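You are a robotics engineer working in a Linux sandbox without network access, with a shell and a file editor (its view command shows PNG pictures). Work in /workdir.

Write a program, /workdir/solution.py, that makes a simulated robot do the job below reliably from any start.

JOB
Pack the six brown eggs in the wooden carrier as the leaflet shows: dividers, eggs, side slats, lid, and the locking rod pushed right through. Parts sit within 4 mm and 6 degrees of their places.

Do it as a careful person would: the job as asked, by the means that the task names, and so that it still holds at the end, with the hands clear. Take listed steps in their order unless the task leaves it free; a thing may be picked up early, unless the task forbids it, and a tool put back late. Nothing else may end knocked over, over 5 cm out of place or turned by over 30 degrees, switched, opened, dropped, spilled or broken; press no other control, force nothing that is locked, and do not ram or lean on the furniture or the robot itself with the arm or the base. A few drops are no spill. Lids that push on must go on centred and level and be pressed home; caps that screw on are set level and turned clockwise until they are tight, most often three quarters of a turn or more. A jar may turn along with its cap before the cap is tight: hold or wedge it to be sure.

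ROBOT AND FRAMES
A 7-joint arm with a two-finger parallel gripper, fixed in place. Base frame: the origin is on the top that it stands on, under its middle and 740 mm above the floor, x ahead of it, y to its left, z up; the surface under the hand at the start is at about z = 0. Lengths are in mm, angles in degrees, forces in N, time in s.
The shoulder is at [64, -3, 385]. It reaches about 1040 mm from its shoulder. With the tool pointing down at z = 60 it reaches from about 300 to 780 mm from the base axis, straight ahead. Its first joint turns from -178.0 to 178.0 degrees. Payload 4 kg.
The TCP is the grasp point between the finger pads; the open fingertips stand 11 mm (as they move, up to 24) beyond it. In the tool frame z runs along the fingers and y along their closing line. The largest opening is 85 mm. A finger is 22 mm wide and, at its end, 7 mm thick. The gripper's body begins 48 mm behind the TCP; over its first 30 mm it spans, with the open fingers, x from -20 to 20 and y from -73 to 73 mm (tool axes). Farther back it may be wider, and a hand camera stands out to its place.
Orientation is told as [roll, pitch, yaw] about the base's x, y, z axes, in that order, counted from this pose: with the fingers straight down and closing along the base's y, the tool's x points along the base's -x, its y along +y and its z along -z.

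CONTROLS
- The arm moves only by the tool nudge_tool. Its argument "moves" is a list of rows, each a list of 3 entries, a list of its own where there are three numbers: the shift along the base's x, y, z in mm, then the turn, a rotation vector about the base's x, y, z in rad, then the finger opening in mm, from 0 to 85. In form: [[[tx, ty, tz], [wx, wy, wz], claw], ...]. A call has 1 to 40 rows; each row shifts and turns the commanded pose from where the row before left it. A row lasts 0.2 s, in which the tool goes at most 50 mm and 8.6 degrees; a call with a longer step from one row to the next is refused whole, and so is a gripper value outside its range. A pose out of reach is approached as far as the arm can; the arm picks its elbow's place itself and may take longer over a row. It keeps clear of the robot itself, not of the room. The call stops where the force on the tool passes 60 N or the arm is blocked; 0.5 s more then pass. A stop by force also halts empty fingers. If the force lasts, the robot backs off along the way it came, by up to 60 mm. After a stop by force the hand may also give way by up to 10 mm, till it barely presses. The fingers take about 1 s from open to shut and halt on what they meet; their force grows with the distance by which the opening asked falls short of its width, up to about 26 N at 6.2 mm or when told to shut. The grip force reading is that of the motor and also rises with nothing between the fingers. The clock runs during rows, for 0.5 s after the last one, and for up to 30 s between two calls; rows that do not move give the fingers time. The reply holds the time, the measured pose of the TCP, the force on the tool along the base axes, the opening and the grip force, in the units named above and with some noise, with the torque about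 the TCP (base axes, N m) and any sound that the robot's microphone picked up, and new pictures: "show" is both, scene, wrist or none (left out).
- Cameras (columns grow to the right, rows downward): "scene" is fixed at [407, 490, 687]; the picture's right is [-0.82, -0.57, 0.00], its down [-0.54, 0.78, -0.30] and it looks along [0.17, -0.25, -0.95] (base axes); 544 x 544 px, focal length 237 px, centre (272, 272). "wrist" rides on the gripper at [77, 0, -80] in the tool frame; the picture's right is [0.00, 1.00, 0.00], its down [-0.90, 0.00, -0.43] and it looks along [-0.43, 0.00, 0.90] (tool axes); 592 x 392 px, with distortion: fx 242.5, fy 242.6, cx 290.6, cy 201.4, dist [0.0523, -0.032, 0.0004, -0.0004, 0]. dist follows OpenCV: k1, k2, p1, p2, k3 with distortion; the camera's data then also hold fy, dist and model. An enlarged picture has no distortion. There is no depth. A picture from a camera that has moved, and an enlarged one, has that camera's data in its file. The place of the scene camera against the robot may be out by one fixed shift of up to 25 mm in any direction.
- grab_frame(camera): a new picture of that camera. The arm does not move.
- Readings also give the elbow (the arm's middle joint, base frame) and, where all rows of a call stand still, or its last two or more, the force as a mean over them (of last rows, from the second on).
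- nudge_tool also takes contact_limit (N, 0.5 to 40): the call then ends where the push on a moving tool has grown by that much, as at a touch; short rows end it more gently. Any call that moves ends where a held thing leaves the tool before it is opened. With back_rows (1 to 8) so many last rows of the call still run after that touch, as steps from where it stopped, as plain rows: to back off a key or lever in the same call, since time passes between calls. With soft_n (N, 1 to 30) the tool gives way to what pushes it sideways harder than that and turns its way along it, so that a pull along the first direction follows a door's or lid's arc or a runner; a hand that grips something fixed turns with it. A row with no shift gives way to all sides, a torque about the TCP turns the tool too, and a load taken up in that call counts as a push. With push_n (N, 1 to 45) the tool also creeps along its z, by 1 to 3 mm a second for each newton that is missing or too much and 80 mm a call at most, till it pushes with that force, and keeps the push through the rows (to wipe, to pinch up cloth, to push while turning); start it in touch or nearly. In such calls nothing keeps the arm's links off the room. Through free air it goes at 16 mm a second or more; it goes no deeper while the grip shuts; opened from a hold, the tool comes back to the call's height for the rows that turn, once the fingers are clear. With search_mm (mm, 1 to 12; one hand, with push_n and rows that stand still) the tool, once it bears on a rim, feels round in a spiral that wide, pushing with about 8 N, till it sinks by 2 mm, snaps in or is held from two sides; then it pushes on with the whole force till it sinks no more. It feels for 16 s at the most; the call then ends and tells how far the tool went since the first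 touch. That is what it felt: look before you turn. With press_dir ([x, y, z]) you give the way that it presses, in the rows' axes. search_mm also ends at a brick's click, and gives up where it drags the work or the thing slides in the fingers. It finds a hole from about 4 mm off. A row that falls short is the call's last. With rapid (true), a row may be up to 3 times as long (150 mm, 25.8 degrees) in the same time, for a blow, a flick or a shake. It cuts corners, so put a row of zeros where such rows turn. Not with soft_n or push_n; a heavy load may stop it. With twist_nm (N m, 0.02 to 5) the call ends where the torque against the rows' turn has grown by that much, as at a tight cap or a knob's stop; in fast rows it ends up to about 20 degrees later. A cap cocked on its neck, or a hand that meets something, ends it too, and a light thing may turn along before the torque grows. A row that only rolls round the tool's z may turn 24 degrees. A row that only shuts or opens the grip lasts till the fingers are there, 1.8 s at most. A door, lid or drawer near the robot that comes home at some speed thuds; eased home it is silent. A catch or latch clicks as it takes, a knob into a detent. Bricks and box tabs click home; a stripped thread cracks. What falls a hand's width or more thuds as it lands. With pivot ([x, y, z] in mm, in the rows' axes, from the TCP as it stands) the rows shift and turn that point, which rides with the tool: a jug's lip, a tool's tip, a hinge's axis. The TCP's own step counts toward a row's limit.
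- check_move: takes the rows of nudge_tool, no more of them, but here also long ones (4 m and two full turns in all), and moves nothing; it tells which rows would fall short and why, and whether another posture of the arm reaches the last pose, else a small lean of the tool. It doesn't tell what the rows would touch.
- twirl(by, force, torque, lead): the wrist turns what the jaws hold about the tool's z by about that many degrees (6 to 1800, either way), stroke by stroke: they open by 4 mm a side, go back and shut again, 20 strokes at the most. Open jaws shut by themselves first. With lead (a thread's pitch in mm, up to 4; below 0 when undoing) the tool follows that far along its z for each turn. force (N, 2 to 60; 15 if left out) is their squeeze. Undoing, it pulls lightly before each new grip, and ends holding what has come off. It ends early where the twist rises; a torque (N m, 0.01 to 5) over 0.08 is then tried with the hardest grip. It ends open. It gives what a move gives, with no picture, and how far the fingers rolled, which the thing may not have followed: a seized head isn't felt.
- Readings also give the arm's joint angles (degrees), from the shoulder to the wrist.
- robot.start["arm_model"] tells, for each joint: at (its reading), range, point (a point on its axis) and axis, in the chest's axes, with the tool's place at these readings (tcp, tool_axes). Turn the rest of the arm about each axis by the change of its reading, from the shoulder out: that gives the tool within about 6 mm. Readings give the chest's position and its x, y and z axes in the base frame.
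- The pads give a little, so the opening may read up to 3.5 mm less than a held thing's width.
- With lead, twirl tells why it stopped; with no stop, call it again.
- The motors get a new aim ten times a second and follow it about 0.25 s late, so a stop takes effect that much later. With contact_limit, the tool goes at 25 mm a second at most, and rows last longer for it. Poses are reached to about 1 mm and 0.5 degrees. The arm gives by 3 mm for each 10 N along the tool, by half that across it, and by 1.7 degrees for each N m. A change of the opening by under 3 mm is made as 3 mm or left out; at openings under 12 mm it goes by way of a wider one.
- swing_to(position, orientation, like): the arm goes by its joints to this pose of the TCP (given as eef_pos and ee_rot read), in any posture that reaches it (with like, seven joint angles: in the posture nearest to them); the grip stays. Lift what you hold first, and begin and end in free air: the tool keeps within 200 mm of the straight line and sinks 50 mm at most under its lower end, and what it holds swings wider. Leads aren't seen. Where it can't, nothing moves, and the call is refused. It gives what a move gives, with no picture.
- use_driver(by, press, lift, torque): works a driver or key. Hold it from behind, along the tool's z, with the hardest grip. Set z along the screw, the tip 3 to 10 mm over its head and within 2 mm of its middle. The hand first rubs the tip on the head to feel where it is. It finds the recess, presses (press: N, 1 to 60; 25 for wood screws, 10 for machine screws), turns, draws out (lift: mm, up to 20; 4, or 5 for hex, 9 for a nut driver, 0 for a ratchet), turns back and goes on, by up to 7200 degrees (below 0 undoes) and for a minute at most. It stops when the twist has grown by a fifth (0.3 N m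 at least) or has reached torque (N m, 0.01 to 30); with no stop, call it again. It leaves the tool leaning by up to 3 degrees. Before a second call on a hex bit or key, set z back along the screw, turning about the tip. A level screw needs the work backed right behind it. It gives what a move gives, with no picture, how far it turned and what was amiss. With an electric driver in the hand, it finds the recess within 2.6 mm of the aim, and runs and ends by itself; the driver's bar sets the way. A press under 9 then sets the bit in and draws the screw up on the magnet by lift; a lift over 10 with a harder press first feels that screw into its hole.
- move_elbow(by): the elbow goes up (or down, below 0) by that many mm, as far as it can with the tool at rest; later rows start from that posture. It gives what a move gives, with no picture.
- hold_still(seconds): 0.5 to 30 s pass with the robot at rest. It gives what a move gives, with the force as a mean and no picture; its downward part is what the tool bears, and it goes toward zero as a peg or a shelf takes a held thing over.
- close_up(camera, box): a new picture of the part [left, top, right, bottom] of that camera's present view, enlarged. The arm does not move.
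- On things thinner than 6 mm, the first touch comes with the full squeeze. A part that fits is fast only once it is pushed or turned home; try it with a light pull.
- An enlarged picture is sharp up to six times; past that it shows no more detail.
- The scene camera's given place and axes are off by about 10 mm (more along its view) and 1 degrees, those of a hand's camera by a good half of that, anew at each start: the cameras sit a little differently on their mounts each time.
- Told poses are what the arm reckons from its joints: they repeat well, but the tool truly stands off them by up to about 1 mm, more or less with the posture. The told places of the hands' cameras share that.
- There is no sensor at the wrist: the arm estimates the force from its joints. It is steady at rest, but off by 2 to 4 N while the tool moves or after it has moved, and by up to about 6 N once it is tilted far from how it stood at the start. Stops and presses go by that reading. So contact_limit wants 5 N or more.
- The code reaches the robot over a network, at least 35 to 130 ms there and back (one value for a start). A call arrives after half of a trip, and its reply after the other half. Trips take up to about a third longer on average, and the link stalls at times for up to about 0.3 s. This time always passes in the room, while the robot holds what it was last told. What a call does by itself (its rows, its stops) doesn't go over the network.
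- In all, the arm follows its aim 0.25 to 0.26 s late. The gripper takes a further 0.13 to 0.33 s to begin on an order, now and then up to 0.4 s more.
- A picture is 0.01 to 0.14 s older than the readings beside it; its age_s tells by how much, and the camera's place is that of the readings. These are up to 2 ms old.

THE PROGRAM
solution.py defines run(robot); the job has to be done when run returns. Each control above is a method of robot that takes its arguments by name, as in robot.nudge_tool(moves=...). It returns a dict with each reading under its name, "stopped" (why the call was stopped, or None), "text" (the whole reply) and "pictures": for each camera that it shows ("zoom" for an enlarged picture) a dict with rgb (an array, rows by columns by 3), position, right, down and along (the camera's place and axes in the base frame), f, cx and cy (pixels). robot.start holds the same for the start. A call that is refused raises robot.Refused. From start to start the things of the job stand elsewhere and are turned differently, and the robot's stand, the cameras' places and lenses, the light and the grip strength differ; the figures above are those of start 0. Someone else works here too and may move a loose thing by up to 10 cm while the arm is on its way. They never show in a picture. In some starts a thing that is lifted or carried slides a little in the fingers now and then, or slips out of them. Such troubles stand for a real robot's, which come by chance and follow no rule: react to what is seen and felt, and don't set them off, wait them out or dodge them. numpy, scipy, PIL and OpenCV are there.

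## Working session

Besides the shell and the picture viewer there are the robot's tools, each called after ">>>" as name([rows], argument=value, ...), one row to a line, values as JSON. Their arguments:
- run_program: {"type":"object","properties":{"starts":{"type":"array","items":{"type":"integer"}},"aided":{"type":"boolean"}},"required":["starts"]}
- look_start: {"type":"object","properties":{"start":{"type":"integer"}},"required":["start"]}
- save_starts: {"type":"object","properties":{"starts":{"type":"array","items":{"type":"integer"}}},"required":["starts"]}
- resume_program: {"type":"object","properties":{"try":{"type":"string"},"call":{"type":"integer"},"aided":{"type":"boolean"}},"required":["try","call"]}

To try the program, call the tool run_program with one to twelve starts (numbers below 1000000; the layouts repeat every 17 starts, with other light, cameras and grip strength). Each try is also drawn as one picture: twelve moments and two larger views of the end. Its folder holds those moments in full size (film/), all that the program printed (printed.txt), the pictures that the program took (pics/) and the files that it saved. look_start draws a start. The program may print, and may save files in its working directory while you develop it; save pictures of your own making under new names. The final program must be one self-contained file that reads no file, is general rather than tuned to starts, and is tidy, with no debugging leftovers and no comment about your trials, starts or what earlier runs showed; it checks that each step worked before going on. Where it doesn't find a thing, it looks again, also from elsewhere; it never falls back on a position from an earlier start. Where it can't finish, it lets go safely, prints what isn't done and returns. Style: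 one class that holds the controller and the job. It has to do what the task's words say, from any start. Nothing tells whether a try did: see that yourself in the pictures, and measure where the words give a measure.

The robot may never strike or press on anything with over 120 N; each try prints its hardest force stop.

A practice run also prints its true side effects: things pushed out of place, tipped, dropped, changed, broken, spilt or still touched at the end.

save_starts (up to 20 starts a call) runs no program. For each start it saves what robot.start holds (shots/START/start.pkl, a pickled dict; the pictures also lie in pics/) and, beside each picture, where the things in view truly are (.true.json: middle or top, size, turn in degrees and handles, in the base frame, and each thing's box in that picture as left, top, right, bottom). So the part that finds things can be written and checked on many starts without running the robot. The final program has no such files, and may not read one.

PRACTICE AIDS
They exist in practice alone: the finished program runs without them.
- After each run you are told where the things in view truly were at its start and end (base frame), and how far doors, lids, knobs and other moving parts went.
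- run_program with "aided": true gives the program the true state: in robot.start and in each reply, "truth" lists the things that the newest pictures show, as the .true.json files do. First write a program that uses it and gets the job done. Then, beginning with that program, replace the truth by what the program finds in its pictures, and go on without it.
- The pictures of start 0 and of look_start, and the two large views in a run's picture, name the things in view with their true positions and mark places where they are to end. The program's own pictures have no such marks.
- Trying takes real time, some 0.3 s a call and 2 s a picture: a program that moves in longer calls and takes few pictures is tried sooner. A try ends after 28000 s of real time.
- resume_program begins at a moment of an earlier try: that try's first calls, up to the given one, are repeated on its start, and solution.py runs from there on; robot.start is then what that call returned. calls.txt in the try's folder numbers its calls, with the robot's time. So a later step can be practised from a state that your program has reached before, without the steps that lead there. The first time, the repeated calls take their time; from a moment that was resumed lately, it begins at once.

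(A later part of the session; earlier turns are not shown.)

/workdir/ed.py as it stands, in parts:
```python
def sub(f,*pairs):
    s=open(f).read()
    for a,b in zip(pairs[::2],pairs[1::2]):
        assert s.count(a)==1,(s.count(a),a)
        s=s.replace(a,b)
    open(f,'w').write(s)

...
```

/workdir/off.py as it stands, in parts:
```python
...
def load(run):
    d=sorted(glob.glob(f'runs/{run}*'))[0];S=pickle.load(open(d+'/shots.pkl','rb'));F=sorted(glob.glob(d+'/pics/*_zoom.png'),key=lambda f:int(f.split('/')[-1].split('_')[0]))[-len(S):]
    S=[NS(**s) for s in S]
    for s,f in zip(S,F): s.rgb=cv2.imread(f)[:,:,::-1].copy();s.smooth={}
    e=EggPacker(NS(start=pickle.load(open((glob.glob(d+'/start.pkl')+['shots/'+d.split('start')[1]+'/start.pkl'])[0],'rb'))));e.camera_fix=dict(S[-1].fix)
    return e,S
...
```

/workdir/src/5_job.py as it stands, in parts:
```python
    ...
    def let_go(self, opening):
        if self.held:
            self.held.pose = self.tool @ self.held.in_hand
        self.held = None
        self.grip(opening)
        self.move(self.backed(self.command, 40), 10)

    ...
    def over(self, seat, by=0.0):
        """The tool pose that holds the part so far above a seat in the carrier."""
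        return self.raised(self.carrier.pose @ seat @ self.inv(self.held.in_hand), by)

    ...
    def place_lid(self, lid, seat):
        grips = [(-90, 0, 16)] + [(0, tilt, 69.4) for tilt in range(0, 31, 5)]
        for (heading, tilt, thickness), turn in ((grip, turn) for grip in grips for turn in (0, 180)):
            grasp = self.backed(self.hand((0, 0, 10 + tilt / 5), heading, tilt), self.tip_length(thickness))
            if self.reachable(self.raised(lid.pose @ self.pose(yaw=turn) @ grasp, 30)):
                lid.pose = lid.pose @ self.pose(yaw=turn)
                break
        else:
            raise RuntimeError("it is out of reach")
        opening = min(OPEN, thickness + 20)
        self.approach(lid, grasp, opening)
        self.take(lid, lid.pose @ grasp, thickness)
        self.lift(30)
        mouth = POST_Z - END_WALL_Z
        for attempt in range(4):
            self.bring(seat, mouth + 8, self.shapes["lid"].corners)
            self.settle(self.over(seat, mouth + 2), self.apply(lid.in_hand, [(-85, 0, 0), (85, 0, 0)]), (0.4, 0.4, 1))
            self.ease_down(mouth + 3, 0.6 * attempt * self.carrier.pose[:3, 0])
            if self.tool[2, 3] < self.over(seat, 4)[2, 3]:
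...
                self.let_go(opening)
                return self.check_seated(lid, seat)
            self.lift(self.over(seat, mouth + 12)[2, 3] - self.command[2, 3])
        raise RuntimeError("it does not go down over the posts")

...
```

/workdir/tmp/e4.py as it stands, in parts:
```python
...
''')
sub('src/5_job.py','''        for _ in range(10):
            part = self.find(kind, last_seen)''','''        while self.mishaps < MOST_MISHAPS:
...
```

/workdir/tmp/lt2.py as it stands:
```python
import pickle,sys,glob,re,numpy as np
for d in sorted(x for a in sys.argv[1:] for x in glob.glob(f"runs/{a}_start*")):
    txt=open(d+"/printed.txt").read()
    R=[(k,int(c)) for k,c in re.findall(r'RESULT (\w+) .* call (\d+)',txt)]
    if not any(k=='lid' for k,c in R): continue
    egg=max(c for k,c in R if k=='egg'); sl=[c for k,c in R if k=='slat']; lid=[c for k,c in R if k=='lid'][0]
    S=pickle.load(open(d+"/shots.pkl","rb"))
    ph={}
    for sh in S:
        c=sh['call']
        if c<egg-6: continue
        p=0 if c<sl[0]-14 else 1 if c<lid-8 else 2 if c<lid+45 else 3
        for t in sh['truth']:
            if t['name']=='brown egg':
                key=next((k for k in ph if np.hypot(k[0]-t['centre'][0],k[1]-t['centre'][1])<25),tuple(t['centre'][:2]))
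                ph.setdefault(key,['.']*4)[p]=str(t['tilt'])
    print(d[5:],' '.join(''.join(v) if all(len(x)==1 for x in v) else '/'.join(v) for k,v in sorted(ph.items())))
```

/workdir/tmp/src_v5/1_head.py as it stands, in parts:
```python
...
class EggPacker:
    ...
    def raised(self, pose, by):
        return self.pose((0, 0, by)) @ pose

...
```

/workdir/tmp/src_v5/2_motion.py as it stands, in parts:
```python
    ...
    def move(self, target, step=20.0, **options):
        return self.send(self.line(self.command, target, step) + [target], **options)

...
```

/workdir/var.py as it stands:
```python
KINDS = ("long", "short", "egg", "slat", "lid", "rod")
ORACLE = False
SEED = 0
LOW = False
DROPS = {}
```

```bash
cd /workdir; cut -c1-150 runs/056_start144/cycles.txt | awk 'NR<=6 || NR%8==0'
```

```text
unloadedD [469.7, 80.0, 106.9] [-1.1, 0.7, 2.6] 106.9 -0.4 106.7 [2. 1. 3.] [[470.0, 81.0]]
unloadedD [470.3, 79.7, 106.6] [-1.3, -0.2, -0.2] 106.6 -1.5 106.5 [2. 1. 3.] [[470.0, 81.0]]
drop [470.0, 79.5, 106.6] [1.2, 0.8, 0.7] 107.0 -1.6 108.3 [3. 3. 4.] [[471.0, 80.0]]
unloadedD [469.9, 80.2, 107.1] [-0.6, -0.4, 1.6] 107.1 -1.0 107.0 [4. 3. 4.] [[471.0, 80.0]]
unloadedD [470.0, 80.0, 107.0] [-1.2, 0.1, 2.5] 106.9 0.4 106.8 [4. 3. 4.] [[471.0, 80.0]]
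drop [471.1, 80.2, 106.8] [-2.0, 1.1, 0.1] 107.7 -3.4 108.0 [4. 3. 4.] [[471.0, 80.0]]
unloadedD [470.8, 79.8, 106.5] [-0.8, 1.2, 1.7] 106.5 -1.5 106.4 [4. 3. 4.] [[471.0, 79.0]]
unloadedD [470.7, 80.6, 106.8] [-0.6, 0.2, 0.2] 106.8 -2.4 106.7 [4. 4. 4.] [[471.0, 79.0]]
drop [470.6, 79.7, 106.3] [-0.4, 1.2, -0.3] 107.2 -1.3 107.5 [4. 4. 4.] [[471.0, 80.0]]
unloadedD [470.5, 80.1, 106.7] [-0.5, -1.4, -1.5] 106.7 -1.6 106.6 [5. 4. 5.] [[471.0, 80.0]]
unloadedD [471.1, 80.6, 106.8] [-0.6, -0.7, 0.1] 106.8 -0.6 106.7 [5. 4. 5.] [[471.0, 80.0]]
pressedD [470.7, 80.3, 106.4] [-0.5, 0.5, -1.3] 106.4 -1.3 105.9 [5. 5. 5.] [[471.0, 80.0]]
pressedD [470.6, 79.8, 106.6] [0.8, -0.6, 1.4] 106.6 1.4 106.5 [6. 6. 7.] [[471.0, 78.0]]
pressedD [471.0, 80.4, 107.3] [-0.6, 0.1, 1.2] 107.3 1.2 107.0 [6. 6. 7.] [[472.0, 78.0]]
```

```bash
cd /workdir && python3 - <<'EOF'
from ed import sub
sub('src/5_job.py', '''            if self.tool[2, 3] < self.over(seat, 4)[2, 3]:
                self.let_go(opening)
''', '''            if self.tool[2, 3] < self.over(seat, 4)[2, 3]:
                # Fingers that open while they press on the lid may jolt the eggs.
                self.move(self.raised(self.command, max(0, (self.tool - self.command)[2, 3])))
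                self.let_go(opening)
''')
EOF
grep -n "may jolt" src/5_job.py; ./mk.sh tail.py var.py
```

```text
605:                # Fingers that open while they press on the lid may jolt the eggs.
```

>>> run_program(starts=[157,158,159,160,161,162], aided=true)

```text
start 157: the program ran to its end; ended at 1380 s after 766 calls; force stops 0; side effects: none; picture: runs/057_start157/film.png
truly, at the start (base frame, mm): egg carrier middle [483.0, 117.0, 64.0], turned 29.0 degrees; long divider middle [341.0, -148.0, 24.0], turned 71.0 degrees; short divider middle [417.0, -174.0, 24.0], turned 71.0 degrees; side slat middle [303.0, -136.0, 26.0], turned 71.0 degrees; short divider middle [379.0, -161.0, 24.0], turned 71.0 degrees; side slat middle [265.0, -123.0, 26.0], turned 71.0 degrees; brown egg middle [680.0, 198.0, 37.0], turned 46.0 degrees; brown egg middle [732.0, 251.0, 37.0], turned 46.0 degrees; brown egg middle [784.0, 305.0, 37.0], turned 46.0 degrees; brown egg middle [733.0, 145.0, 37.0], turned 46.0 degrees; brown egg middle [786.0, 199.0, 37.0], turned 46.0 degrees; brown egg middle [838.0, 252.0, 37.0], turned 46.0 degrees; carrier lid middle [634.0, 424.0, 15.0], turned 24.0 degrees; locking rod middle [200.0, -55.0, 28.0], turned -48.0 degrees; carrier leaflet middle [279.0, 254.0, 133.0], turned 51.0 degrees
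truly, at the end (base frame, mm): egg carrier middle [453.0, 41.0, 64.0], turned 26.0 degrees; side slat middle [427.0, 94.0, 56.0], turned -153.0 degrees; carrier lid middle [453.0, 41.0, 87.0], turned 27.0 degrees; locking rod middle [449.0, 40.0, 109.0], turned 116.0 degrees; carrier leaflet middle [279.0, 254.0, 133.0], turned 51.0 degrees; slotted board middle [341.0, -148.0, 9.0], turned 71.0 degrees; rod rest middle [199.0, -55.0, 15.0], turned 42.0 degrees; egg board middle [758.0, 225.0, 7.0], turned 46.0 degrees

start 158: the program ran to its end; ended at 1272 s after 739 calls; force stops 0; side effects: none; picture: runs/057_start158/film.png
truly, at the start (base frame, mm): egg carrier middle [447.0, 58.0, 64.0], turned 17.0 degrees; long divider middle [297.0, -185.0, 24.0], turned 47.0 degrees; short divider middle [355.0, -240.0, 24.0], turned 47.0 degrees; side slat middle [267.0, -158.0, 26.0], turned 47.0 degrees; short divider middle [326.0, -213.0, 24.0], turned 47.0 degrees; side slat middle [238.0, -131.0, 26.0], turned 47.0 degrees; brown egg middle [637.0, 171.0, 37.0], turned 35.0 degrees; brown egg middle [698.0, 214.0, 37.0], turned 35.0 degrees; brown egg middle [759.0, 257.0, 37.0], turned 35.0 degrees; brown egg middle [680.0, 110.0, 37.0], turned 35.0 degrees; brown egg middle [741.0, 153.0, 37.0], turned 35.0 degrees; brown egg middle [803.0, 196.0, 37.0], turned 35.0 degrees; carrier lid middle [613.0, 348.0, 15.0], turned 42.0 degrees; locking rod middle [186.0, -48.0, 28.0], turned -45.0 degrees; slotted board middle [297.0, -185.0, 9.0], turned 47.0 degrees
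truly, at the end (base frame, mm): egg carrier middle [447.0, 57.0, 64.0], turned 16.0 degrees; side slat middle [431.0, 115.0, 56.0], turned 17.0 degrees; carrier lid middle [447.0, 56.0, 87.0], turned 16.0 degrees; locking rod middle [443.0, 55.0, 109.0], turned -74.0 degrees; carrier leaflet middle [275.0, 283.0, 133.0], turned 46.0 degrees; rod rest middle [185.0, -48.0, 15.0], turned 45.0 degrees; egg board middle [719.0, 183.0, 7.0], turned 35.0 degrees; slotted board middle [297.0, -185.0, 9.0], turned 47.0 degrees

start 159: the program ran to its end; ended at 1415 s after 841 calls; force stops 0; side effects: none; picture: runs/057_start159/film.png
truly, at the start (base frame, mm): egg carrier middle [486.0, 70.0, 64.0], turned 47.0 degrees; long divider middle [350.0, -117.0, 24.0], turned 25.0 degrees; short divider middle [384.0, -190.0, 24.0], turned 25.0 degrees; side slat middle [333.0, -81.0, 26.0], turned 25.0 degrees; short divider middle [367.0, -153.0, 24.0], turned 25.0 degrees; side slat middle [316.0, -45.0, 26.0], turned 25.0 degrees; brown egg middle [673.0, 204.0, 37.0], turned 47.0 degrees; brown egg middle [724.0, 259.0, 37.0], turned 47.0 degrees; brown egg middle [776.0, 313.0, 37.0], turned 47.0 degrees; brown egg middle [728.0, 153.0, 37.0], turned 47.0 degrees; brown egg middle [779.0, 207.0, 37.0], turned 47.0 degrees; brown egg middle [830.0, 262.0, 37.0], turned 47.0 degrees; carrier lid middle [563.0, 315.0, 15.0], turned 50.0 degrees; locking rod middle [237.0, 13.0, 28.0], turned -30.0 degrees; slotted board middle [350.0, -117.0, 9.0], turned 25.0 degrees
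truly, at the end (base frame, mm): egg carrier middle [485.0, 70.0, 64.0], turned 47.0 degrees; carrier lid middle [485.0, 70.0, 87.0], turned 47.0 degrees; locking rod middle [482.0, 66.0, 109.0], turned 137.0 degrees; carrier leaflet middle [291.0, 348.0, 133.0], turned 44.0 degrees; rod rest middle [236.0, 12.0, 15.0], turned 60.0 degrees; slotted board middle [350.0, -117.0, 9.0], turned 25.0 degrees; egg board middle [751.0, 233.0, 7.0], turned 47.0 degrees

start 160: the program ran to its end; ended at 1255 s after 722 calls; force stops 0; side effects: none; picture: runs/057_start160/film.png
truly, at the start (base frame, mm): egg carrier middle [493.0, 37.0, 64.0], turned 73.0 degrees; long divider middle [341.0, -185.0, 24.0], turned 50.0 degrees; short divider middle [403.0, -237.0, 24.0], turned 50.0 degrees; side slat middle [310.0, -160.0, 26.0], turned 50.0 degrees; short divider middle [372.0, -211.0, 24.0], turned 50.0 degrees; side slat middle [279.0, -134.0, 26.0], turned 50.0 degrees; brown egg middle [655.0, 153.0, 37.0], turned 50.0 degrees; brown egg middle [703.0, 211.0, 37.0], turned 50.0 degrees; brown egg middle [750.0, 268.0, 37.0], turned 50.0 degrees; brown egg middle [713.0, 105.0, 37.0], turned 50.0 degrees; brown egg middle [761.0, 163.0, 37.0], turned 50.0 degrees; brown egg middle [808.0, 221.0, 37.0], turned 50.0 degrees; carrier lid middle [622.0, 341.0, 15.0], turned 43.0 degrees; locking rod middle [165.0, -91.0, 28.0], turned -44.0 degrees; slotted board middle [341.0, -185.0, 9.0], turned 50.0 degrees
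truly, at the end (base frame, mm): egg carrier middle [493.0, 37.0, 64.0], turned 73.0 degrees; carrier lid middle [492.0, 37.0, 87.0], turned 74.0 degrees; locking rod middle [492.0, 32.0, 109.0], turned 164.0 degrees; carrier leaflet middle [297.0, 287.0, 133.0], turned 45.0 degrees; slotted board middle [342.0, -187.0, 9.0], turned 50.0 degrees; egg board middle [731.0, 186.0, 7.0], turned 50.0 degrees; rod rest middle [164.0, -92.0, 15.0], turned 46.0 degrees

start 161: the program ran to its end; ended at 1274 s after 761 calls; force stops 0; side effects: none; picture: runs/057_start161/film.png
truly, at the start (base frame, mm): egg carrier middle [470.0, 81.0, 64.0], turned 24.0 degrees; long divider middle [319.0, -140.0, 24.0], turned 29.0 degrees; short divider middle [358.0, -210.0, 24.0], turned 29.0 degrees; side slat middle [299.0, -106.0, 26.0], turned 29.0 degrees; short divider middle [338.0, -175.0, 24.0], turned 29.0 degrees; side slat middle [279.0, -71.0, 26.0], turned 29.0 degrees; brown egg middle [642.0, 147.0, 37.0], turned 49.0 degrees; brown egg middle [691.0, 203.0, 37.0], turned 49.0 degrees; brown egg middle [741.0, 259.0, 37.0], turned 49.0 degrees; brown egg middle [698.0, 97.0, 37.0], turned 49.0 degrees; brown egg middle [748.0, 153.0, 37.0], turned 49.0 degrees; brown egg middle [797.0, 210.0, 37.0], turned 49.0 degrees; carrier lid middle [626.0, 390.0, 15.0], turned 21.0 degrees; locking rod middle [227.0, 25.0, 28.0], turned -43.0 degrees; egg board middle [719.0, 178.0, 7.0], turned 49.0 degrees; slotted board middle [319.0, -140.0, 9.0], turned 29.0 degrees
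truly, at the end (base frame, mm): egg carrier middle [470.0, 80.0, 64.0], turned 24.0 degrees; side slat middle [445.0, 135.0, 56.0], turned 24.0 degrees; carrier lid middle [470.0, 80.0, 87.0], turned 24.0 degrees; locking rod middle [465.0, 79.0, 109.0], turned 114.0 degrees; carrier leaflet middle [238.0, 292.0, 133.0], turned 49.0 degrees; rod rest middle [226.0, 25.0, 15.0], turned 47.0 degrees; egg board middle [719.0, 178.0, 7.0], turned 49.0 degrees; slotted board middle [319.0, -140.0, 9.0], turned 29.0 degrees

start 162: the program ran to its end; ended at 1226 s after 722 calls; force stops 0; side effects: none; picture: runs/057_start162/film.png
truly, at the start (base frame, mm): egg carrier middle [450.0, 64.0, 64.0], turned 34.0 degrees; long divider middle [363.0, -175.0, 24.0], turned 48.0 degrees; short divider middle [423.0, -228.0, 24.0], turned 48.0 degrees; side slat middle [334.0, -148.0, 26.0], turned 48.0 degrees; short divider middle [393.0, -201.0, 24.0], turned 48.0 degrees; side slat middle [304.0, -122.0, 26.0], turned 48.0 degrees; brown egg middle [658.0, 158.0, 37.0], turned 51.0 degrees; brown egg middle [705.0, 217.0, 37.0], turned 51.0 degrees; brown egg middle [752.0, 275.0, 37.0], turned 51.0 degrees; brown egg middle [716.0, 111.0, 37.0], turned 51.0 degrees; brown egg middle [763.0, 170.0, 37.0], turned 51.0 degrees; brown egg middle [810.0, 228.0, 37.0], turned 51.0 degrees; carrier lid middle [655.0, 364.0, 15.0], turned 39.0 degrees; locking rod middle [226.0, -111.0, 28.0], turned -41.0 degrees; slotted board middle [363.0, -175.0, 9.0], turned 48.0 degrees; egg board middle [734.0, 193.0, 7.0], turned 51.0 degrees
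truly, at the end (base frame, mm): egg carrier middle [450.0, 64.0, 64.0], turned 34.0 degrees; side slat middle [416.0, 114.0, 56.0], turned 34.0 degrees; carrier lid middle [450.0, 64.0, 87.0], turned 34.0 degrees; locking rod middle [447.0, 61.0, 109.0], turned -56.0 degrees; carrier leaflet middle [338.0, 353.0, 133.0], turned 38.0 degrees; slotted board middle [364.0, -176.0, 9.0], turned 49.0 degrees; rod rest middle [225.0, -111.0, 15.0], turned 49.0 degrees; egg board middle [734.0, 193.0, 7.0], turned 51.0 degrees
```

```bash
cd /workdir; python3 tmp/lt2.py 057; grep -H -E "Trouble|Stopped|ERROR|packed" runs/057_start*/printed.txt | cut -c1-200; cp -r src tmp/src_v6; cat src/4_find.py
```

```text
057_start157 2222 2222 2333 3333 3333 2222
057_start158 2222 1111 2333 1222 3444 1444
057_start159 2222 1111 1222 0111 1111 3333
057_start160 1166 0144 1044 4455 1122 0011
057_start161 2222 2234 2212 1122 2222 1112
057_start162 3333 3333 1111 1222 1111 1111
runs/057_start157/printed.txt:The carrier is packed and locked.
runs/057_start158/printed.txt:The carrier is packed and locked.
runs/057_start159/printed.txt:Trouble with the short divider: the arm did not get to [ 346. -164.  195.] (stopped in row 3: the held thing left the tool; the commanded pose is now the measured one).
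runs/057_start159/printed.txt:The carrier is packed and locked.
runs/057_start160/printed.txt:The carrier is packed and locked.
runs/057_start161/printed.txt:The carrier is packed and locked.
runs/057_start162/printed.txt:The carrier is packed and locked.
    # ----------------------------------------------------------------- finding

    def colour_map(self, kind, colours):
        """How well each pixel has the colour of that kind: green, red, or else yellower or far paler than the table."""
        red, green, blue = np.moveaxis(colours, -1, 0)
        if kind == "knob":
            return np.clip(10 * (red - 2 * green + blue) / (red + 40) - 2.5, 0, 1)
        paint, pale = np.clip(self.greenness(colours)[..., 0] / 15, 0, 1), np.clip((green - 190) / 30, 0, 1)
        # Strong light bleaches green paint to white, but wood to yellow.
        if kind in GREEN + DIVIDERS:
            paint = np.maximum(paint, pale * (green > red - 4) * (red < blue + 52))
        if kind in GREEN:
            return paint
        yellow = (green - blue) / (green + blue + 40)
        return (1 - paint) * np.clip((yellow - np.clip(np.percentile(yellow, 40), 0.07, 0.13)) / 0.05 - 0.4, pale, 1)

    def sample(self, shot, image, points):
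        """The image's values where the shot shows these points."""
        pixels = np.rint(self.project(shot, points)[0])
        columns, rows = np.clip(pixels, 0, np.array(image.shape[::-1]) - 1).astype(int).T
        return image[rows, columns]

    def edge_mask(self, shot, things, width):
        """Which pixels lie within width (mm) of an edge of these things."""
        mask = np.zeros(shot.rgb.shape[:2], np.uint8)
        for thing in things:
            edges = self.visible_edges(thing, thing.pose, shot)
            strokes = edges[:, None, :3] + [[-1], [1]] * edges[:, None, 3:]
            pixels, depths = self.project(shot, self.apply(thing.pose, strokes))
            for ends, depth in zip(np.rint(pixels).astype(int).tolist(), depths[:, 0]):
                cv2.line(mask, *ends, 1, int(2 * width * shot.f / depth) + 1)
        return mask > 0

    def edge_maps(self, kind, shot, reach):
        """For twelve directions, how clear an edge of no known thing lies near each pixel; then, what is red."""
        colours = cv2.GaussianBlur(shot.rgb.astype(np.float32), (0, 0), 0.9)
        tones = self.green_tones(colours) if kind in GREEN else 160 * np.log(colours + 40)
        down, right = np.gradient(tones, axis=(0, 1))
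        steep = np.sqrt((down ** 2 + right ** 2).sum(2)) + 1e-6
        worth = steep / (steep + 8) * (0.3 + 0.7 * maximum_filter(self.colour_map(kind, colours), 5))
        worth[self.edge_mask(shot, self.things, 2)] = 0
        facing = [np.linalg.norm(np.cos(angle) * down - np.sin(angle) * right, axis=2) / steep
                  for angle in np.arange(12) * np.pi / 12]
        maps = np.array([cv2.blur(maximum_filter(worth * each ** 24, 2 * reach + 1), (3, 3)) for each in facing])
        maps = np.array([*(maps - 0.5 * maps.mean(0)), self.colour_map("knob", colours)], np.float32)
        return np.pad(maps, ((0, 0), (1, 1), (1, 1)), constant_values=0.15)

    def match(self, kind, shot, maps, pose, shifts):
        """How well the outline lies on edges when the pose is moved by each of the shifts."""
        camera = self.camera_of(shot)
        edges = self.outline(kind, (self.inv(pose) @ camera)[:3, 3], 240)
        edges = edges[np.linspace(0, len(edges) - 1, 90).astype(int)]
        points = self.apply(pose, edges[:, :3])
        along = self.project(shot, points + edges[:, 3:] @ pose[:3, :3].T)[0] - self.project(shot, points)[0]
        layer = np.rint(np.arctan2(along[:, 1], along[:, 0]) * 12 / np.pi).astype(int) % 12
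        if kind == "rod":
            points[::6], layer[::6] = self.apply(pose, KNOB), 12
        x, y, z = (self.apply(self.inv(camera), points).T[:, None].astype(np.float32)
                   + (shifts @ camera[:3, :3]).T[:, :, None].astype(np.float32))
        zoom = float(shot.f) / np.maximum(z, 1)
        columns = np.clip(x * zoom + float(shot.centre[0] + 1.5), 0, maps.shape[2] - 1).astype(np.int32)
        rows = np.clip(y * zoom + float(shot.centre[1] + 1.5), 0, maps.shape[1] - 1).astype(np.int32)
        # Edges of a rare direction, such as a plate's ends, count for more.
        weight = np.bincount(layer)[layer] ** -0.3
        return maps.take((layer * maps.shape[1] + rows) * maps.shape[2] + columns) @ weight / weight.sum()

    def search(self, kind, shot, rests, around, radius, yaws=None):
        """The likeliest poses of a kind within radius of a point, as (score, pose), the best first."""
        maps = self.edge_maps(kind, shot, int(2.5 * shot.f / self.project(shot, around)[1] + 0.8))
        middle, size = self.shapes[kind].middle, np.array(shot.rgb.shape[1::-1])
        shifts = np.mgrid[-48:50:4, -48:50:4, 0:1].reshape(3, -1).T
        steps = np.arange(50 - radius, radius, 100)
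        if yaws is None:
            yaws = np.arange(0, 360 if kind == "rod" else 180, 20 if kind == "egg" else 3)
        found = []
        for (height, pitch, roll), x, y in product(rests, around[0] + steps, around[1] + steps):
            columns, rows = np.clip(self.project(shot, shifts + (x, y, height))[0] + 1, 0, size + 1).astype(int).T
            if maps[:, rows, columns].max() < 0.35:
                continue
            best = []
            for yaw in yaws[:1] if kind == "egg" and not pitch else yaws:
                pose = self.pose((x, y, height), yaw, pitch, roll) @ self.pose(-middle)
                scores = self.match(kind, shot, maps, pose, shifts)
                for _ in range(4 if kind == "egg" else 2):
                    peak = shifts[scores.argmax()]
                    best.append((scores.max(), self.pose(peak) @ pose))
                    scores[np.abs(shifts - peak).max(1) < 25] = 0
            found += self.distinct(kind, best, 4)
        return self.distinct(kind, found, 12)

    def distinct(self, kind, found, count):
        """The best of these (score, pose), leaving out those that lie as a better one does."""
        kept = []
        for score, pose in sorted(found, key=lambda each: -each[0]):
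            middle = (*self.shapes[kind].middle, 1)
            if all(np.linalg.norm((pose - other) @ middle) > 25 or pose[:3, 2] @ other[:3, 2] < 0.8
                   for _, other in kept):
                kept.append((score, pose))
                if len(kept) == count:
                    break
        return kept

    def view_of(self, point, radius, distance, tilt, turn=0.0, aside=0.0):
        """A picture of all that lies within radius of a point."""
        frame = self.pose(point, self.bearing_of(point) + turn)
        self.travel(self.viewpoint(self.apply(frame, (0, aside, 0)), self.yaw_of(frame), distance, tilt, SEARCH_Z))
        return self.shoot(self.circle(point, radius, 2)[:, :3])

    def survey(self, turn):
        """Pictures of the whole table from high above, each with the point at its middle."""
        tiles = []
        for radius, bearings in ((690, (35, 10, -15, -40)), (460, (-55, -20, 15)), (240, (5, -50))):
            for bearing in bearings:
                point = self.apply(self.pose((*self.shoulder[:2], 20), bearing + turn / 2), (radius + 2 * turn, 0, 0))
                tiles.append((self.view_of(point, 175, 480, 10, turn), point))
        return tiles

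    def polish(self, kind, pose, shots, maps, fallen):
        """Tries the poses that look much alike in the first picture against them all."""
        ray = self.apply(pose, self.shapes[kind].middle) - self.camera_of(shots[0])[:3, 3] if fallen else np.eye(3)[2]
        grid = np.mgrid[-6:7:3, -6:7:3, -24:25:4] if fallen else np.mgrid[-24:25:3, -24:25:3, 0:1]
        shifts = grid.reshape(3, -1).T @ np.array([(1, 0, 0), (0, 1, 0), ray / ray[2]])
        rounds = [product(range(-36, 37, 9), range(-40, 41, 20), [0]), product((0, -4, 4), (0, -8, 8), (0, -2, 2))]
        for turns in rounds if fallen else [product([0], [0], (0, -1.5, 1.5, -3, 3))]:
            axes = np.array([np.cross(ray, pose[:3, 0]), pose[:3, 0], ray])
            axes /= np.linalg.norm(axes, axis=1)[:, None]
            best = []
            for turn in turns:
                trial = self.turned(pose, turn @ axes, self.apply(pose, self.shapes[kind].middle))
                scores = sum(self.match(kind, shot, each, trial, shifts) for shot, each in zip(shots, maps))
                best.append((scores.max(), self.pose(shifts[scores.argmax()]) @ trial))
            pose = max(best, key=lambda each: each[0])[1]
        return pose

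    def inspect(self, kind, point, rests):
        """Looks closely at a place, and notes the things of that kind that the pictures bear out."""
        if not self.held:
            self.grip(OPEN)
        # Views from several sides agree only once the camera has been calibrated on the carrier.
        sides = [(30, 0), (10, -110), (10, 110)] if self.carrier else [(30, 0)]
        shots = [self.view_of(point, 135, 340, tilt, 0, aside) for tilt, aside in sides]
        maps, fallen = [self.edge_maps(kind, shot, 3) for shot in shots], len(rests) > 1
        found = self.search(kind, shots[0], rests if self.carrier else SEEMING_RESTS, point, 150)
        poses = [self.polish(kind, pose, shots, maps, fallen) for _, pose in found]
        spread = (5, 5, 0.5, 0.05, 0.05, 3) if self.carrier else (8, 8, 10, 1, 1, 3)
        if fallen:
            poses += [self.upended(kind, pose) for pose in poses
                      if kind in DIVIDERS or (kind == "egg" and pose[2, 2] < 0.6)]
            if kind == "rod":
                poses += [self.carrier.pose @ self.rod_seat(*each) for each in product(range(-17, 112, 8), (-9, 0.7))]
            spread = (4, 4, 4, 25, 25, 0.01) if kind == "egg" else (4, 4, 4, 10, 4, 4)
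        self.note([(kind, pose) for pose in poses], shots, spread)
        for holder in self.loose(kind) if kind in PLACES else ():
            guesses = [(part, holder.pose @ self.pose(place))
                       for part, place in product(HOLDERS, PLACES[kind]) if HOLDERS[part] == kind]
            self.note(guesses, shots, (10, 1, 0.3, 10, 0.05, 1) if kind == "rack" else (2, 2, 1, 8, 8, 0.01), 0.72)

    def upended(self, kind, pose):
        return pose @ self.pose(2 * self.shapes[kind].middle, 0, 180)

    def evidence(self, thing, shots):
        """How well the pictures bear out a thing, from 0 to 1: by an outline of its own, and by its colour inside."""
        body = self.apply(thing.pose, self.shapes[thing.kind].body)
        if self.carrier and not self.threaded(thing) and min(body[:, 2].min(), self.gap(body, thing)) < -1.5:
            return 0.0
        if thing.kind == "rod":
            body = self.apply(thing.pose, KNOB)
        found, inside, expected = [], [], 0
        for shot in shots:
            edges = self.outline(thing.kind, (self.inv(thing.pose) @ self.camera_of(shot))[:3, 3], rim=True)
            expected += len(edges)
            points = self.apply(thing.pose, edges[:, :3])
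            others = self.edge_mask(shot, [other for other in self.things if other is not thing], 1.3)
            edges = edges[self.unhidden(shot, points, thing) & ~self.sample(shot, others, points)]
            if len(edges):
                scan = self.scan_edges(thing.kind, edges, thing.pose, shot, 1.5)
                offset, weight, fall = self.nearest_edges(scan)
                in_place = np.abs(offset - self.bloom * fall) < 0.6 + 0.5 * scan.scale
                found += list(in_place * np.minimum(weight / 0.6, 1))
            colours = cv2.GaussianBlur(shot.rgb.astype(np.float32), (0, 0), 0.9)
            worth = self.colour_map("knob" if thing.kind == "rod" else thing.kind, colours)
            if thing.kind in (*DIVIDERS, "egg"):
                rough = maximum_filter(np.hypot(*np.gradient(np.log(colours.sum(2) + 120))), 5) > 0.06
                worth = worth * (~rough | self.edge_mask(shot, [thing], 4))
            inside += list(self.sample(shot, worth, body[self.unhidden(shot, body, thing)]))
        return sum(found) / max(len(found), 0.35 * expected) * sum(inside) / (len(inside) + 1)

    def note(self, guesses, shots, spread, doubt=1.0):
        """Fits each guess (kind, pose) to the pictures, and adds the best ones to the known things.

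        The evidence that they need is scaled by the doubt, which is less for the places of a holder.
        """
        found = []
        for kind, pose in guesses:
            thing = self.thing(kind, pose)
            for span in (1.3 * max(spread[:3]), 3):
                thing.pose = self.fit(thing, shots, spread, span)[0]
            # In a close match the longer thing wins (a short divider also fits a long one), then the upright one.
            bonus = self.shapes[kind].high[0] / 100 + 0.05 * thing.pose[2, 2]
            found.append((self.evidence(thing, shots) * (1 + bonus), thing))
        for _, thing in sorted(found, key=lambda each: -each[0]):
            if self.missing(thing.kind) and self.evidence(thing, shots) > doubt * LEAST_EVIDENCE[thing.kind]:
                self.things.append(thing)

    def loose(self, kind):
        return [thing for thing in self.things if thing.kind == kind and thing.seat is None]

    def missing(self, kind):
        return sum(thing.kind == kind for thing in self.things) < COUNTS[kind]

    def forget(self, things):
        self.things = [thing for thing in self.things if all(thing is not other for other in things)]

    def follow_leads(self, kind, tiles, rests):
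        """Inspects the places that look most like that kind in these pictures, until none of it is missing."""
        if self.missing(kind):
            found = [each for shot, point in tiles for each in self.search(kind, shot, rests, point, 300)]
            visited = [self.middle_of(thing) for thing in self.loose(kind)]
            for _, pose in self.distinct(kind, found, COUNTS[kind] + 3):
                point = self.apply(pose, self.shapes[kind].middle)
                if self.missing(kind) and all(np.linalg.norm(point - other) > 30 for other in visited):
                    self.inspect(kind, point, rests)
                    visited += [point] + [self.middle_of(thing) for thing in self.loose(kind)]

    def find(self, kind, last_seen=()):
        """The unpacked thing of a kind to take next: one that lies in the carrier, else the nearest upright one.

        What is missing is sought where it was last seen, then all over the table.
        """
        rests = RESTS[kind] if last_seen else RESTS[kind][:1]
        for index, point in enumerate(last_seen):
            if self.missing(kind) and all(np.linalg.norm(point - other) > 30 for other in last_seen[:index]):
                self.inspect(kind, point, rests)
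        for turn in (0, 30, -30):
            if not self.missing(kind) or turn and self.loose(kind) and not last_seen:
                break
            if turn or last_seen or not self.tiles:
                self.tiles = self.survey(turn)
            if kind in HOLDERS:
                self.follow_leads(HOLDERS[kind], self.tiles, RESTS[HOLDERS[kind]])
            self.follow_leads(kind, self.tiles, RESTS[kind] if turn else rests)
        if not self.loose(kind):
            raise RuntimeError(f"no {NAMES[kind]} was found")
        return min(self.loose(kind), key=lambda thing: (not self.in_carrier(thing), self.lean_of(thing.pose) > 20,
                                                        np.linalg.norm(thing.pose[:2, 3] - self.shoulder[:2])))

    def in_carrier(self, thing):
        if self.carrier is None:
            return False
        return (np.abs(self.apply(self.inv(self.carrier.pose), self.middle_of(thing))[:2]) < (95, 70)).all()
```

```bash
cd /workdir && sed -n 75,260p src/3_vision.py; awk 'length>120' src/*.py; python3 -m pyflakes --version 2>&1 | head -1
```

```text
        along = self.project(shot, self.apply(pose, points + 0.1 * edges[:, 3:]))[0] - pixels
        length = np.linalg.norm(along, axis=1) + 1e-9
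        along /= length[:, None]
        normal = along[:, ::-1] * (1, -1)
        scale = shot.f / depth
        step = np.maximum(span * scale, 3.0) / 12
        blur = max(0.7, round(float(np.median(step)) * 1.4) / 2)
        if blur not in shot.smooth:
            shot.smooth[blur] = cv2.GaussianBlur(shot.rgb.astype(np.float32), (0, 0), blur)
        across = (step[:, None] * np.arange(-13, 14))[:, :, None] * normal[:, None]
        colours = 0
        for aside in (-1.3 * blur, 0, 1.3 * blur):
            grid = ((pixels + aside * along)[:, None] + across).astype(np.float32)
            colours += cv2.remap(shot.smooth[blur], grid, None, cv2.INTER_CUBIC, borderMode=cv2.BORDER_REPLICATE) / 3
        if kind in GREEN:
            tones = self.green_tones(colours)
            gain = maximum_filter1d(self.colour_map(kind, colours[:, 1:-1]), 2 * int(3 * blur / np.median(step)) + 3)
        else:
            tones, gain = colours, 160 / (colours[:, 1:-1].max(2) + 40)
        contrast = gain * np.linalg.norm(tones[:, 2:] - tones[:, :-2], axis=2)
        contrast *= ((length > 0.03 * scale) * np.hypot(blur, 1) / step)[:, None]
        moved = [self.apply(self.twist(0.01 * unit), points) for unit in np.eye(6)]
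        moved.append(points + np.sign(points) * (0, 0.01, 0))
        slopes = [((self.project(shot, self.apply(pose, each))[0] - pixels) * normal).sum(1) / 0.01 for each in moved]
        return SimpleNamespace(points=points, pixels=pixels, normal=normal, scale=scale, step=step,
                               contrast=contrast, light=colours.sum(2), slopes=np.column_stack(slopes))

    @staticmethod
    def nearest_edges(scan):
        """For each scan line its likeliest edge: offset in pixels, weight, and how far the light falls there.

        Blur makes the bright side of an edge look larger, in proportion to that fall.
        """
        contrast = scan.contrast
        inner = contrast[:, 1:-1]
        peaks = (inner >= contrast[:, 2:]) & (inner > contrast[:, :-2])
        score = peaks * inner * np.exp(-0.5 * (np.arange(-11, 12) / 7) ** 2)
        best, row = score.argmax(1) + 1, np.arange(len(contrast))
        before, peak, after = contrast[row, best - 1], contrast[row, best], contrast[row, best + 1]
        between = 0.5 * (before - after) / np.minimum(before - 2 * peak + after, -1e-6)
        aside = np.ceil(2 / scan.step).astype(int)
        near, far = (scan.light[row, np.clip(best + 1 + side * aside, 0, 26)] for side in (-1, 1))
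        offset = (best - 12 + np.clip(between, -0.5, 0.5)) * scan.step
        return offset, np.clip(peak / 45, 0, 1) * peaks.any(1), (near - far) / (near + far + 5)

    @staticmethod
    def joined(scans):
        return SimpleNamespace(**{key: np.concatenate([vars(scan)[key] for scan in scans]) for key in vars(scans[0])})

    @staticmethod
    def best_trial(scan, spread, span):
        """Of many small changes of pose, the one that lays the edges on the most contrast."""
        sway = np.abs(scan.slopes[:, :6] / scan.scale[:, None])
        limit = np.minimum(spread, 0.8 * span / (np.percentile(sway, 97, axis=0) + 1e-6))
        rows = np.arange(0, len(scan.step), len(scan.step) // 700 + 1)
        worth = scan.contrast / (scan.contrast + 40)

        def best(trials):
            columns = np.rint(trials * limit @ (scan.slopes / scan.step[:, None])[rows, :6].T).astype(int)
            return trials[(worth[rows, np.clip(columns + 12, 0, 24)].sum(1) - (trials ** 2).sum(1)).argmax()]

        cloud = np.random.default_rng(0).uniform(-1, 1, (2000, 6))
        cloud[0] = 0
        trial = best(cloud)
        for size in (0.5, 0.25):
            trial = best(np.clip(trial + size * cloud[:500], -1, 1))
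            for unit in np.eye(6):
                trial = best(np.clip(trial + np.linspace(-2, 2, 81)[:, None] * unit, -1, 1))
        return trial

    def fit(self, thing, shots, spread, span):
        """Fits a thing's edges to the pictures, starting from its present pose.

        spread tells how far it may be off along and about its own axes, and span how far (mm) an
        edge may be from its place. Gives the pose and the share of the edges that were found.
        """
        pose, spread = thing.pose, np.array(spread, float)
        stages = [(span * 0.55 ** k, True) for k in range(8) if span * 0.55 ** k > 1.6]
        support = 0.0
        for stage, (reach, coarse) in enumerate(stages + [(1.6, False), (1.0, False), (0.7, False)]):
            if stage <= len(stages):
                edges = [(self.visible_edges(thing, pose, shot), shot) for shot in shots]
            scans = [self.scan_edges(thing.kind, rows, pose, shot, reach) for rows, shot in edges if len(rows) > 5]
            if not scans:
                return thing.pose, 0.0
            scan = self.joined(scans)
            if coarse:
                pose = pose @ self.twist(self.best_trial(scan, spread * 0.6 ** stage, reach))
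                continue
            offset, weight, fall = self.nearest_edges(scan)
            offset -= self.bloom * fall
            noise = np.hypot(0.35, 0.2 * reach * scan.scale)
            # The thickness and each picture's place are left a little free, so that they do not bend the pose.
            slopes = np.hstack([scan.slopes, block_diag(*[each.normal * each.scale[:, None] for each in scans])])
            freedom = np.array([*spread, 0.2, *np.repeat([0.05] + [0.3] * (len(scans) - 1), 2)])
            gone, change = np.zeros((2, len(freedom)))
            gone[:6] = self.difference(thing.pose, pose)
            for slack in (3, 2, 1.5, 1, 1):
                miss = (offset - slopes @ change) / noise
                trust = (0.15 * weight ** 2 / noise ** 2 / (1 + (miss / slack) ** 2))[:, None] * slopes
                change = np.linalg.solve(trust.T @ slopes + np.diag(freedom ** -2),
                                         trust.T @ offset - gone / freedom ** 2)
            pose = pose @ self.twist(change[:6])
            support = float(np.mean((np.abs(miss) < 2.2) & (weight > 0.25)))
        return pose, support

    def uncalibrate(self):
        self.carrier = None
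        self.camera_fix = {"wrist": np.eye(4), "scene": np.eye(4)}
        self.joint_fix = np.zeros(7)
        self.bloom = 0.7

    def apparent_carrier(self, shot):
        """Where the carrier seems to stand in the picture of a camera that is not calibrated yet, and the support."""
        self.forget([self.carrier])
        yaws = self.yaw_of(self.carrier.pose) + np.arange(-3, 4, 1.5)
        found = self.search("carrier", shot, SEEMING_RESTS, self.middle_of(self.carrier), 100, yaws)
        seeming = self.thing("carrier", found[0][1] if found else self.carrier.pose)
        for span in (6, 4, 2):
            seeming.pose, support = self.fit(seeming, [shot], (15, 15, 15, 1, 1, 1.5), span)
        self.things.append(self.carrier)
        return seeming.pose, support

    def calibrate(self, shots):
        """Finds how the hand camera truly sits and how far each joint's reading is out, from views of the carrier.

        Tells whether the views all agree.
        """
        matches = []
        for shot in shots:
            pose, support = self.apparent_carrier(shot)
            if support > 0.5:
                scan = self.scan_edges("carrier", self.visible_edges(self.carrier, pose, shot), pose, shot, 1.0)
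                matches.append((shot, shot.told, self.joint_motions(shot.joints), scan, *self.nearest_edges(scan)))
        if len(matches) < 0.7 * len(shots):
            return False

        def misses(values):
            """Adopts the values, and gives how far they and the edges are from where they are expected."""
            mount, carrier, (self.bloom,), self.joint_fix, slips = np.split(values, (6, 12, 13, 20))
            self.camera_fix["wrist"], self.carrier.pose = self.twist(mount), found @ self.twist(carrier)
            out = [values / freedom]
            out[0][13:20] /= (1 + out[0][13:20] ** 2) ** 0.25
            for (shot, told, motions, scan, offset, weight, fall), slip in zip(matches, slips.reshape(-1, 3)):
                shot.told = self.twist(self.joint_fix @ motions) @ told
                pixels = self.project(shot, self.apply(self.carrier.pose, scan.points) + slip)[0]
                miss = ((pixels - scan.pixels) * scan.normal).sum(1) - offset + self.bloom * fall
                miss *= weight / np.hypot(0.3, 0.15 * scan.scale)
                out.append(0.3 * miss / (1 + miss ** 2) ** 0.25)
            return np.concatenate(out)

        found = self.carrier.pose
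        freedom = np.array([8, 8, 8, 1, 1, 1, 20, 20, 0.3, 0.03, 0.03, 5, 1] + [0.06] * 7 + [0.3] * 3 * len(matches))
        misses(least_squares(misses, np.zeros(len(freedom)), x_scale=freedom, ftol=1e-6).x)
        return all(self.fit(self.carrier, [shot], (0.5, 0.5, 0.5, 0.1, 0.1, 0.2), 1.6)[1] > 0.5 for shot, *_ in matches)

    def calibrate_scene(self):
        """Finds how the scene camera truly sits, from its view of the carrier. Tells whether it saw it."""
        for margin in (55, 15):
            shot = self.scene_shot(self.carrier, margin)
            pose, support = self.apparent_carrier(shot)
            self.camera_fix["scene"] = self.inv(shot.told) @ self.carrier.pose @ self.inv(pose) @ self.camera_of(shot)
        return support > 0.55

    def scene_shot(self, thing, margin=10):
        corners = self.corners_of(thing)
        return self.shoot(np.vstack([corners - margin, corners + margin]), "scene")

    def viewpoint(self, point, heading, distance, tilt=25.0, lowest=0.0):
        """A pose within reach from which the hand camera looks at the point, as near as may be to that asked."""
        options = product((0, -30, 30, -60, 60, 180), range(-48, 41, 8), range(-32, 33, 8))
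        for turn, lean, roll in sorted(options, key=lambda option: np.abs(option) @ (0.5, 1, 1.6)):
            tool = self.hand((0, 0, 0), heading + turn, tilt + lean, roll)
            ray = (tool @ self.mount)[:3, :3] @ (0, -0.08, 1)
            tool[:3, 3] = point - (tool @ self.mount)[:3, 3] - distance * ray
            tool[:3, 3] += max(0.0, lowest - tool[2, 3]) * ray / ray[2]
            outside = np.linalg.norm(tool[:2, 3] - self.shoulder[:2]) > 175
            if outside and self.reachable(tool) and self.clearance(tool, self.width, self.held) > 15:
                return tool
        raise RuntimeError(f"no view of {np.round(point)} is within reach")

    def look_at(self, thing, heading, distance, tilt=25.0, aside=0.0):
        point = self.middle_of(thing) + aside * self.pose(yaw=heading)[:3, 1]
        self.travel(self.viewpoint(point, heading, distance, tilt))
        return self.shoot(self.corners_of(thing))
python3.13: No module named pyflakes
```

```bash
cd /workdir && grep -n "RESULT" runs/057_start160/printed.txt | tail -4; n=$(grep "RESULT lid" runs/057_start160/printed.txt | awk '{print $NF}'); awk -v a=$((n-20)) -v b=$n '/^ #/{k=substr($1,2)+0} k>=a && k<=b' runs/057_start160/printed.txt | sed -E 's/ q\[[^]]*\]//; s/  */ /g; s/, /,/g' | cut -c1-190
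```

```text
593:RESULT slat [ 0.21  0.46 -0.48 -0.17  0.11 -0.52] call 543
646:RESULT slat [ 0.07 -0.17 -0.93  0.05 -0.04  0.02] call 588
705:RESULT lid [-0.35  0.77  0.34  0.09 -0.   -0.03] call 635
799:RESULT rod [-0.43  0.03 -1.74  0.16  0.08  0.  ] call 721
 #615 swing t1049.4 p[493.6,36.8,195.8] r[-0.1,0.3,163.3] F[0.0,1.3,-1.7] M[-0.18,0.03,0.06] w16.0 g19.6 
 fit carrier [210,211,212] see_carrier sup 0.77 ev 0.00 d[0.01 0.67 0.01 0.15 0. 0. ] -> [492.53 37.45 0.01 73.53 0. 0. ] 
 fit lid [210,211,212] see_held sup 0.87 ev 0.00 d[ 0.11 0.22 -0.72 -0.13 0.01 -0.01] -> [493.14 36.96 161.35 73.2 -0.07 -0.08] hand [ -0.08 0.11 -34.27 89.87 0.01 0.18]
 fit lid [210,211,212] see_held sup 0.90 ev 0.00 d[ 0.09 0.13 -0.89 -0.07 -0. -0.08] -> [493.23 36.92 161.18 73.26 -0.08 -0.16] hand [ 0.01 0.09 -34.44 89.93 -0. 0.1 ]
 fit lid [210,211] see_held sup 0.99 ev 0.00 d[-0.16 0.27 -0.92 -0.17 -0.16 -0.33] -> [493.02 36.71 161.15 73.16 -0.24 -0.4 ] hand [ -0.13 -0.16 -34.47 89.83 -0.16 -0.14]
 #619 nudge t1052.6 p[492.8,37.4,170.6] r[0.0,0.2,163.8] F[1.4,-0.9,1.7] M[0.17,0.22,0.06] w16.0 g20.1 
 fit carrier [213,214,215] see_carrier sup 0.82 ev 0.00 d[-0.25 -0.27 0.01 -0. 0.01 -0. ] -> [492.72 37.14 0.01 73.53 0.01 -0. ] 
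 fit lid [213,214,215] see_held sup 0.95 ev 0.00 d[-0.16 0.05 0.3 -0.15 -0.03 0.13] -> [492.08 37.3 136.27 73.69 -0.01 -0.17] hand [ -0.18 -0.16 -34.17 89.85 -0.03 -0.01]
 fit lid [213,214,215] see_held sup 0.94 ev 0.00 d[-0.17 0.03 0.38 -0.06 -0. 0.28] -> [492.1 37.28 136.35 73.77 0.01 -0.02] hand [ -0.16 -0.17 -34.09 89.94 -0. 0.14]
 fit lid [213,214] see_held sup 0.99 ev 0.00 d[-0.16 0.08 0.26 -0.15 -0.02 0.13] -> [492.05 37.31 136.23 73.68 0. -0.17] hand [ -0.21 -0.16 -34.21 89.85 -0.02 -0.01]
 #623 nudge t1054.9 p[493.4,36.8,164.4] r[0.0,0.1,163.8] F[0.3,-0.2,0.0] M[0.14,0.1,0.02] w16.0 g19.9 
 #624 nudge t1056.2 p[493.5,36.9,164.6] r[0.0,0.2,163.8] F[0.2,0.1,-0.2] M[0.03,0.13,0.03] w16.0 g19.9 
 settle 2 [[0.35,-0.31,0.24],[-0.11,-0.31,0.24]]
 #625 nudge t1064.6 p[493.2,37.3,106.6] r[0.0,0.1,163.8] F[-1.2,-0.4,3.9] M[0.08,-0.17,0.01] w16.0 g20.1 
 #626 nudge t1065.7 p[493.6,36.8,106.3] r[0.0,0.2,163.8] F[-1.4,0.2,0.5] M[0.03,-0.08,0.0] w16.0 g20.0 
 #627 nudge t1067.6 p[492.8,37.1,106.3] r[0.0,0.2,163.8] F[-1.2,-0.3,1.3] M[0.05,-0.11,0.09] w36.5 g0.1 
 #628 nudge t1069.4 p[493.9,37.0,146.4] r[0.0,0.2,163.8] F[-0.4,-0.6,-0.3] M[0.01,-0.02,-0.05] w36.5 g0.0 
 #629 nudge t1070.9 p[493.3,37.0,195.4] r[0.0,0.2,163.8] F[0.7,-0.5,-1.1] M[0.1,0.21,0.02] w36.5 g0.0 
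 #630 swing t1072.9 p[467.2,54.0,203.6] r[-0.1,13.7,163.7] F[0.2,-1.7,0.9] M[0.13,0.07,0.12] w36.5 g0.0 
 #631 swing t1075.1 p[453.7,54.5,207.2] r[0.0,19.8,163.6] F[1.1,-0.6,-0.9] M[-0.07,0.19,0.09] w36.5 g0.1 
 #632 swing t1077.2 p[446.5,52.5,208.5] r[-0.1,22.7,163.6] F[1.0,-0.8,0.5] M[0.08,0.16,0.18] w36.5 g0.0 
 #633 swing t1079.0 p[441.9,50.8,210.0] r[0.3,24.9,163.7] F[1.4,-1.6,0.9] M[0.2,0.34,0.07] w36.5 g0.0 
 TRUTH side slat [550,19,56] 74.0 0
 TRUTH short divider [486,8,26] -16.0 180
 TRUTH brown egg [506,-27,35] 118.0 5
 TRUTH brown egg [450,-11,35] 124.0 6
 TRUTH brown egg [466,46,35] 117.0 4
 TRUTH brown egg [482,101,35] 116.0 4
 TRUTH carrier lid [492,37,87] 74.0 0
 fit carrier [216,217] see_carrier sup 0.77 ev 0.00 d[-0.01 0.12 0.06 0.01 -0. 0. ] -> [492.6 37.16 0.06 73.54 -0. 0. ] 
 fit lid [216,217] check_seated sup 0.96 ev 0.79 d[-0.35 0.77 0.34 0.09 -0. -0.03] -> [491.76 37.04 72.64 73.62 -0. -0.03] 
RESULT lid [-0.35 0.77 0.34 0.09 -0. -0.03] call 635
FIND rod 0
```

```bash
cd /workdir && cat > solution.py <<'EOF'
def run(robot):
    def show(tag, r):
        t = robot.close_up(camera="wrist", box=[170, 80, 410, 320]).get("truth") or []
        print(tag, r["eef_pos"], r["ft_force"], r["stopped"], [(x["centre"][:2], x["tilt"]) for x in t if x["name"] == "brown egg"], [x["centre"] for x in t if "carrier" in x["name"]])
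    show("start", robot.start)
    row = lambda dz, w=7.0: [[0, 0, dz], [0, 0, 0], w]
    r = robot.nudge_tool(moves=[row(0, 36)] * 3)
    show("opened", r)
    r = robot.nudge_tool(moves=[row(8, 36)] * 5 + [row(0, 36)])
    show("up", r)
EOF
python3 - <<'EOF'
import pickle
S=pickle.load(open('runs/057_start160/shots.pkl','rb'))
for sh in S[213:218]:
    print(sh['id'],sh['call'],[ (t['centre'][:2],t['tilt'],t['yaw']) for t in sh['truth'] if t['name'] in ('brown egg','egg carrier')])
EOF
```

```text
213 620 [([493.0, 37.0], 0, 73.0), ([504.0, -28.0], 4, 112.0), ([521.0, 28.0], 1, 106.0), ([537.0, 83.0], 0, 102.0), ([449.0, -11.0], 1, 117.0), ([465.0, 45.0], 1, 111.0), ([482.0, 100.0], 0, 112.0)]
214 621 [([493.0, 37.0], 0, 73.0), ([504.0, -28.0], 4, 112.0), ([521.0, 28.0], 1, 106.0), ([537.0, 83.0], 0, 102.0), ([449.0, -11.0], 1, 117.0), ([465.0, 45.0], 1, 111.0), ([482.0, 100.0], 0, 112.0)]
215 622 [([493.0, 37.0], 0, 73.0), ([504.0, -28.0], 4, 112.0), ([521.0, 28.0], 1, 106.0), ([537.0, 83.0], 0, 102.0), ([449.0, -11.0], 1, 117.0), ([465.0, 45.0], 1, 111.0), ([482.0, 100.0], 0, 112.0)]
216 634 [([493.0, 37.0], 0, 74.0), ([506.0, -27.0], 5, 118.0), ([521.0, 28.0], 2, 109.0), ([537.0, 84.0], 1, 102.0), ([450.0, -11.0], 6, 124.0), ([466.0, 46.0], 4, 117.0), ([482.0, 101.0], 4, 116.0)]
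217 635 [([493.0, 37.0], 0, 74.0), ([506.0, -27.0], 5, 118.0), ([521.0, 28.0], 2, 109.0), ([537.0, 84.0], 1, 102.0), ([450.0, -11.0], 6, 124.0), ([466.0, 46.0], 4, 117.0), ([482.0, 101.0], 4, 116.0)]
```

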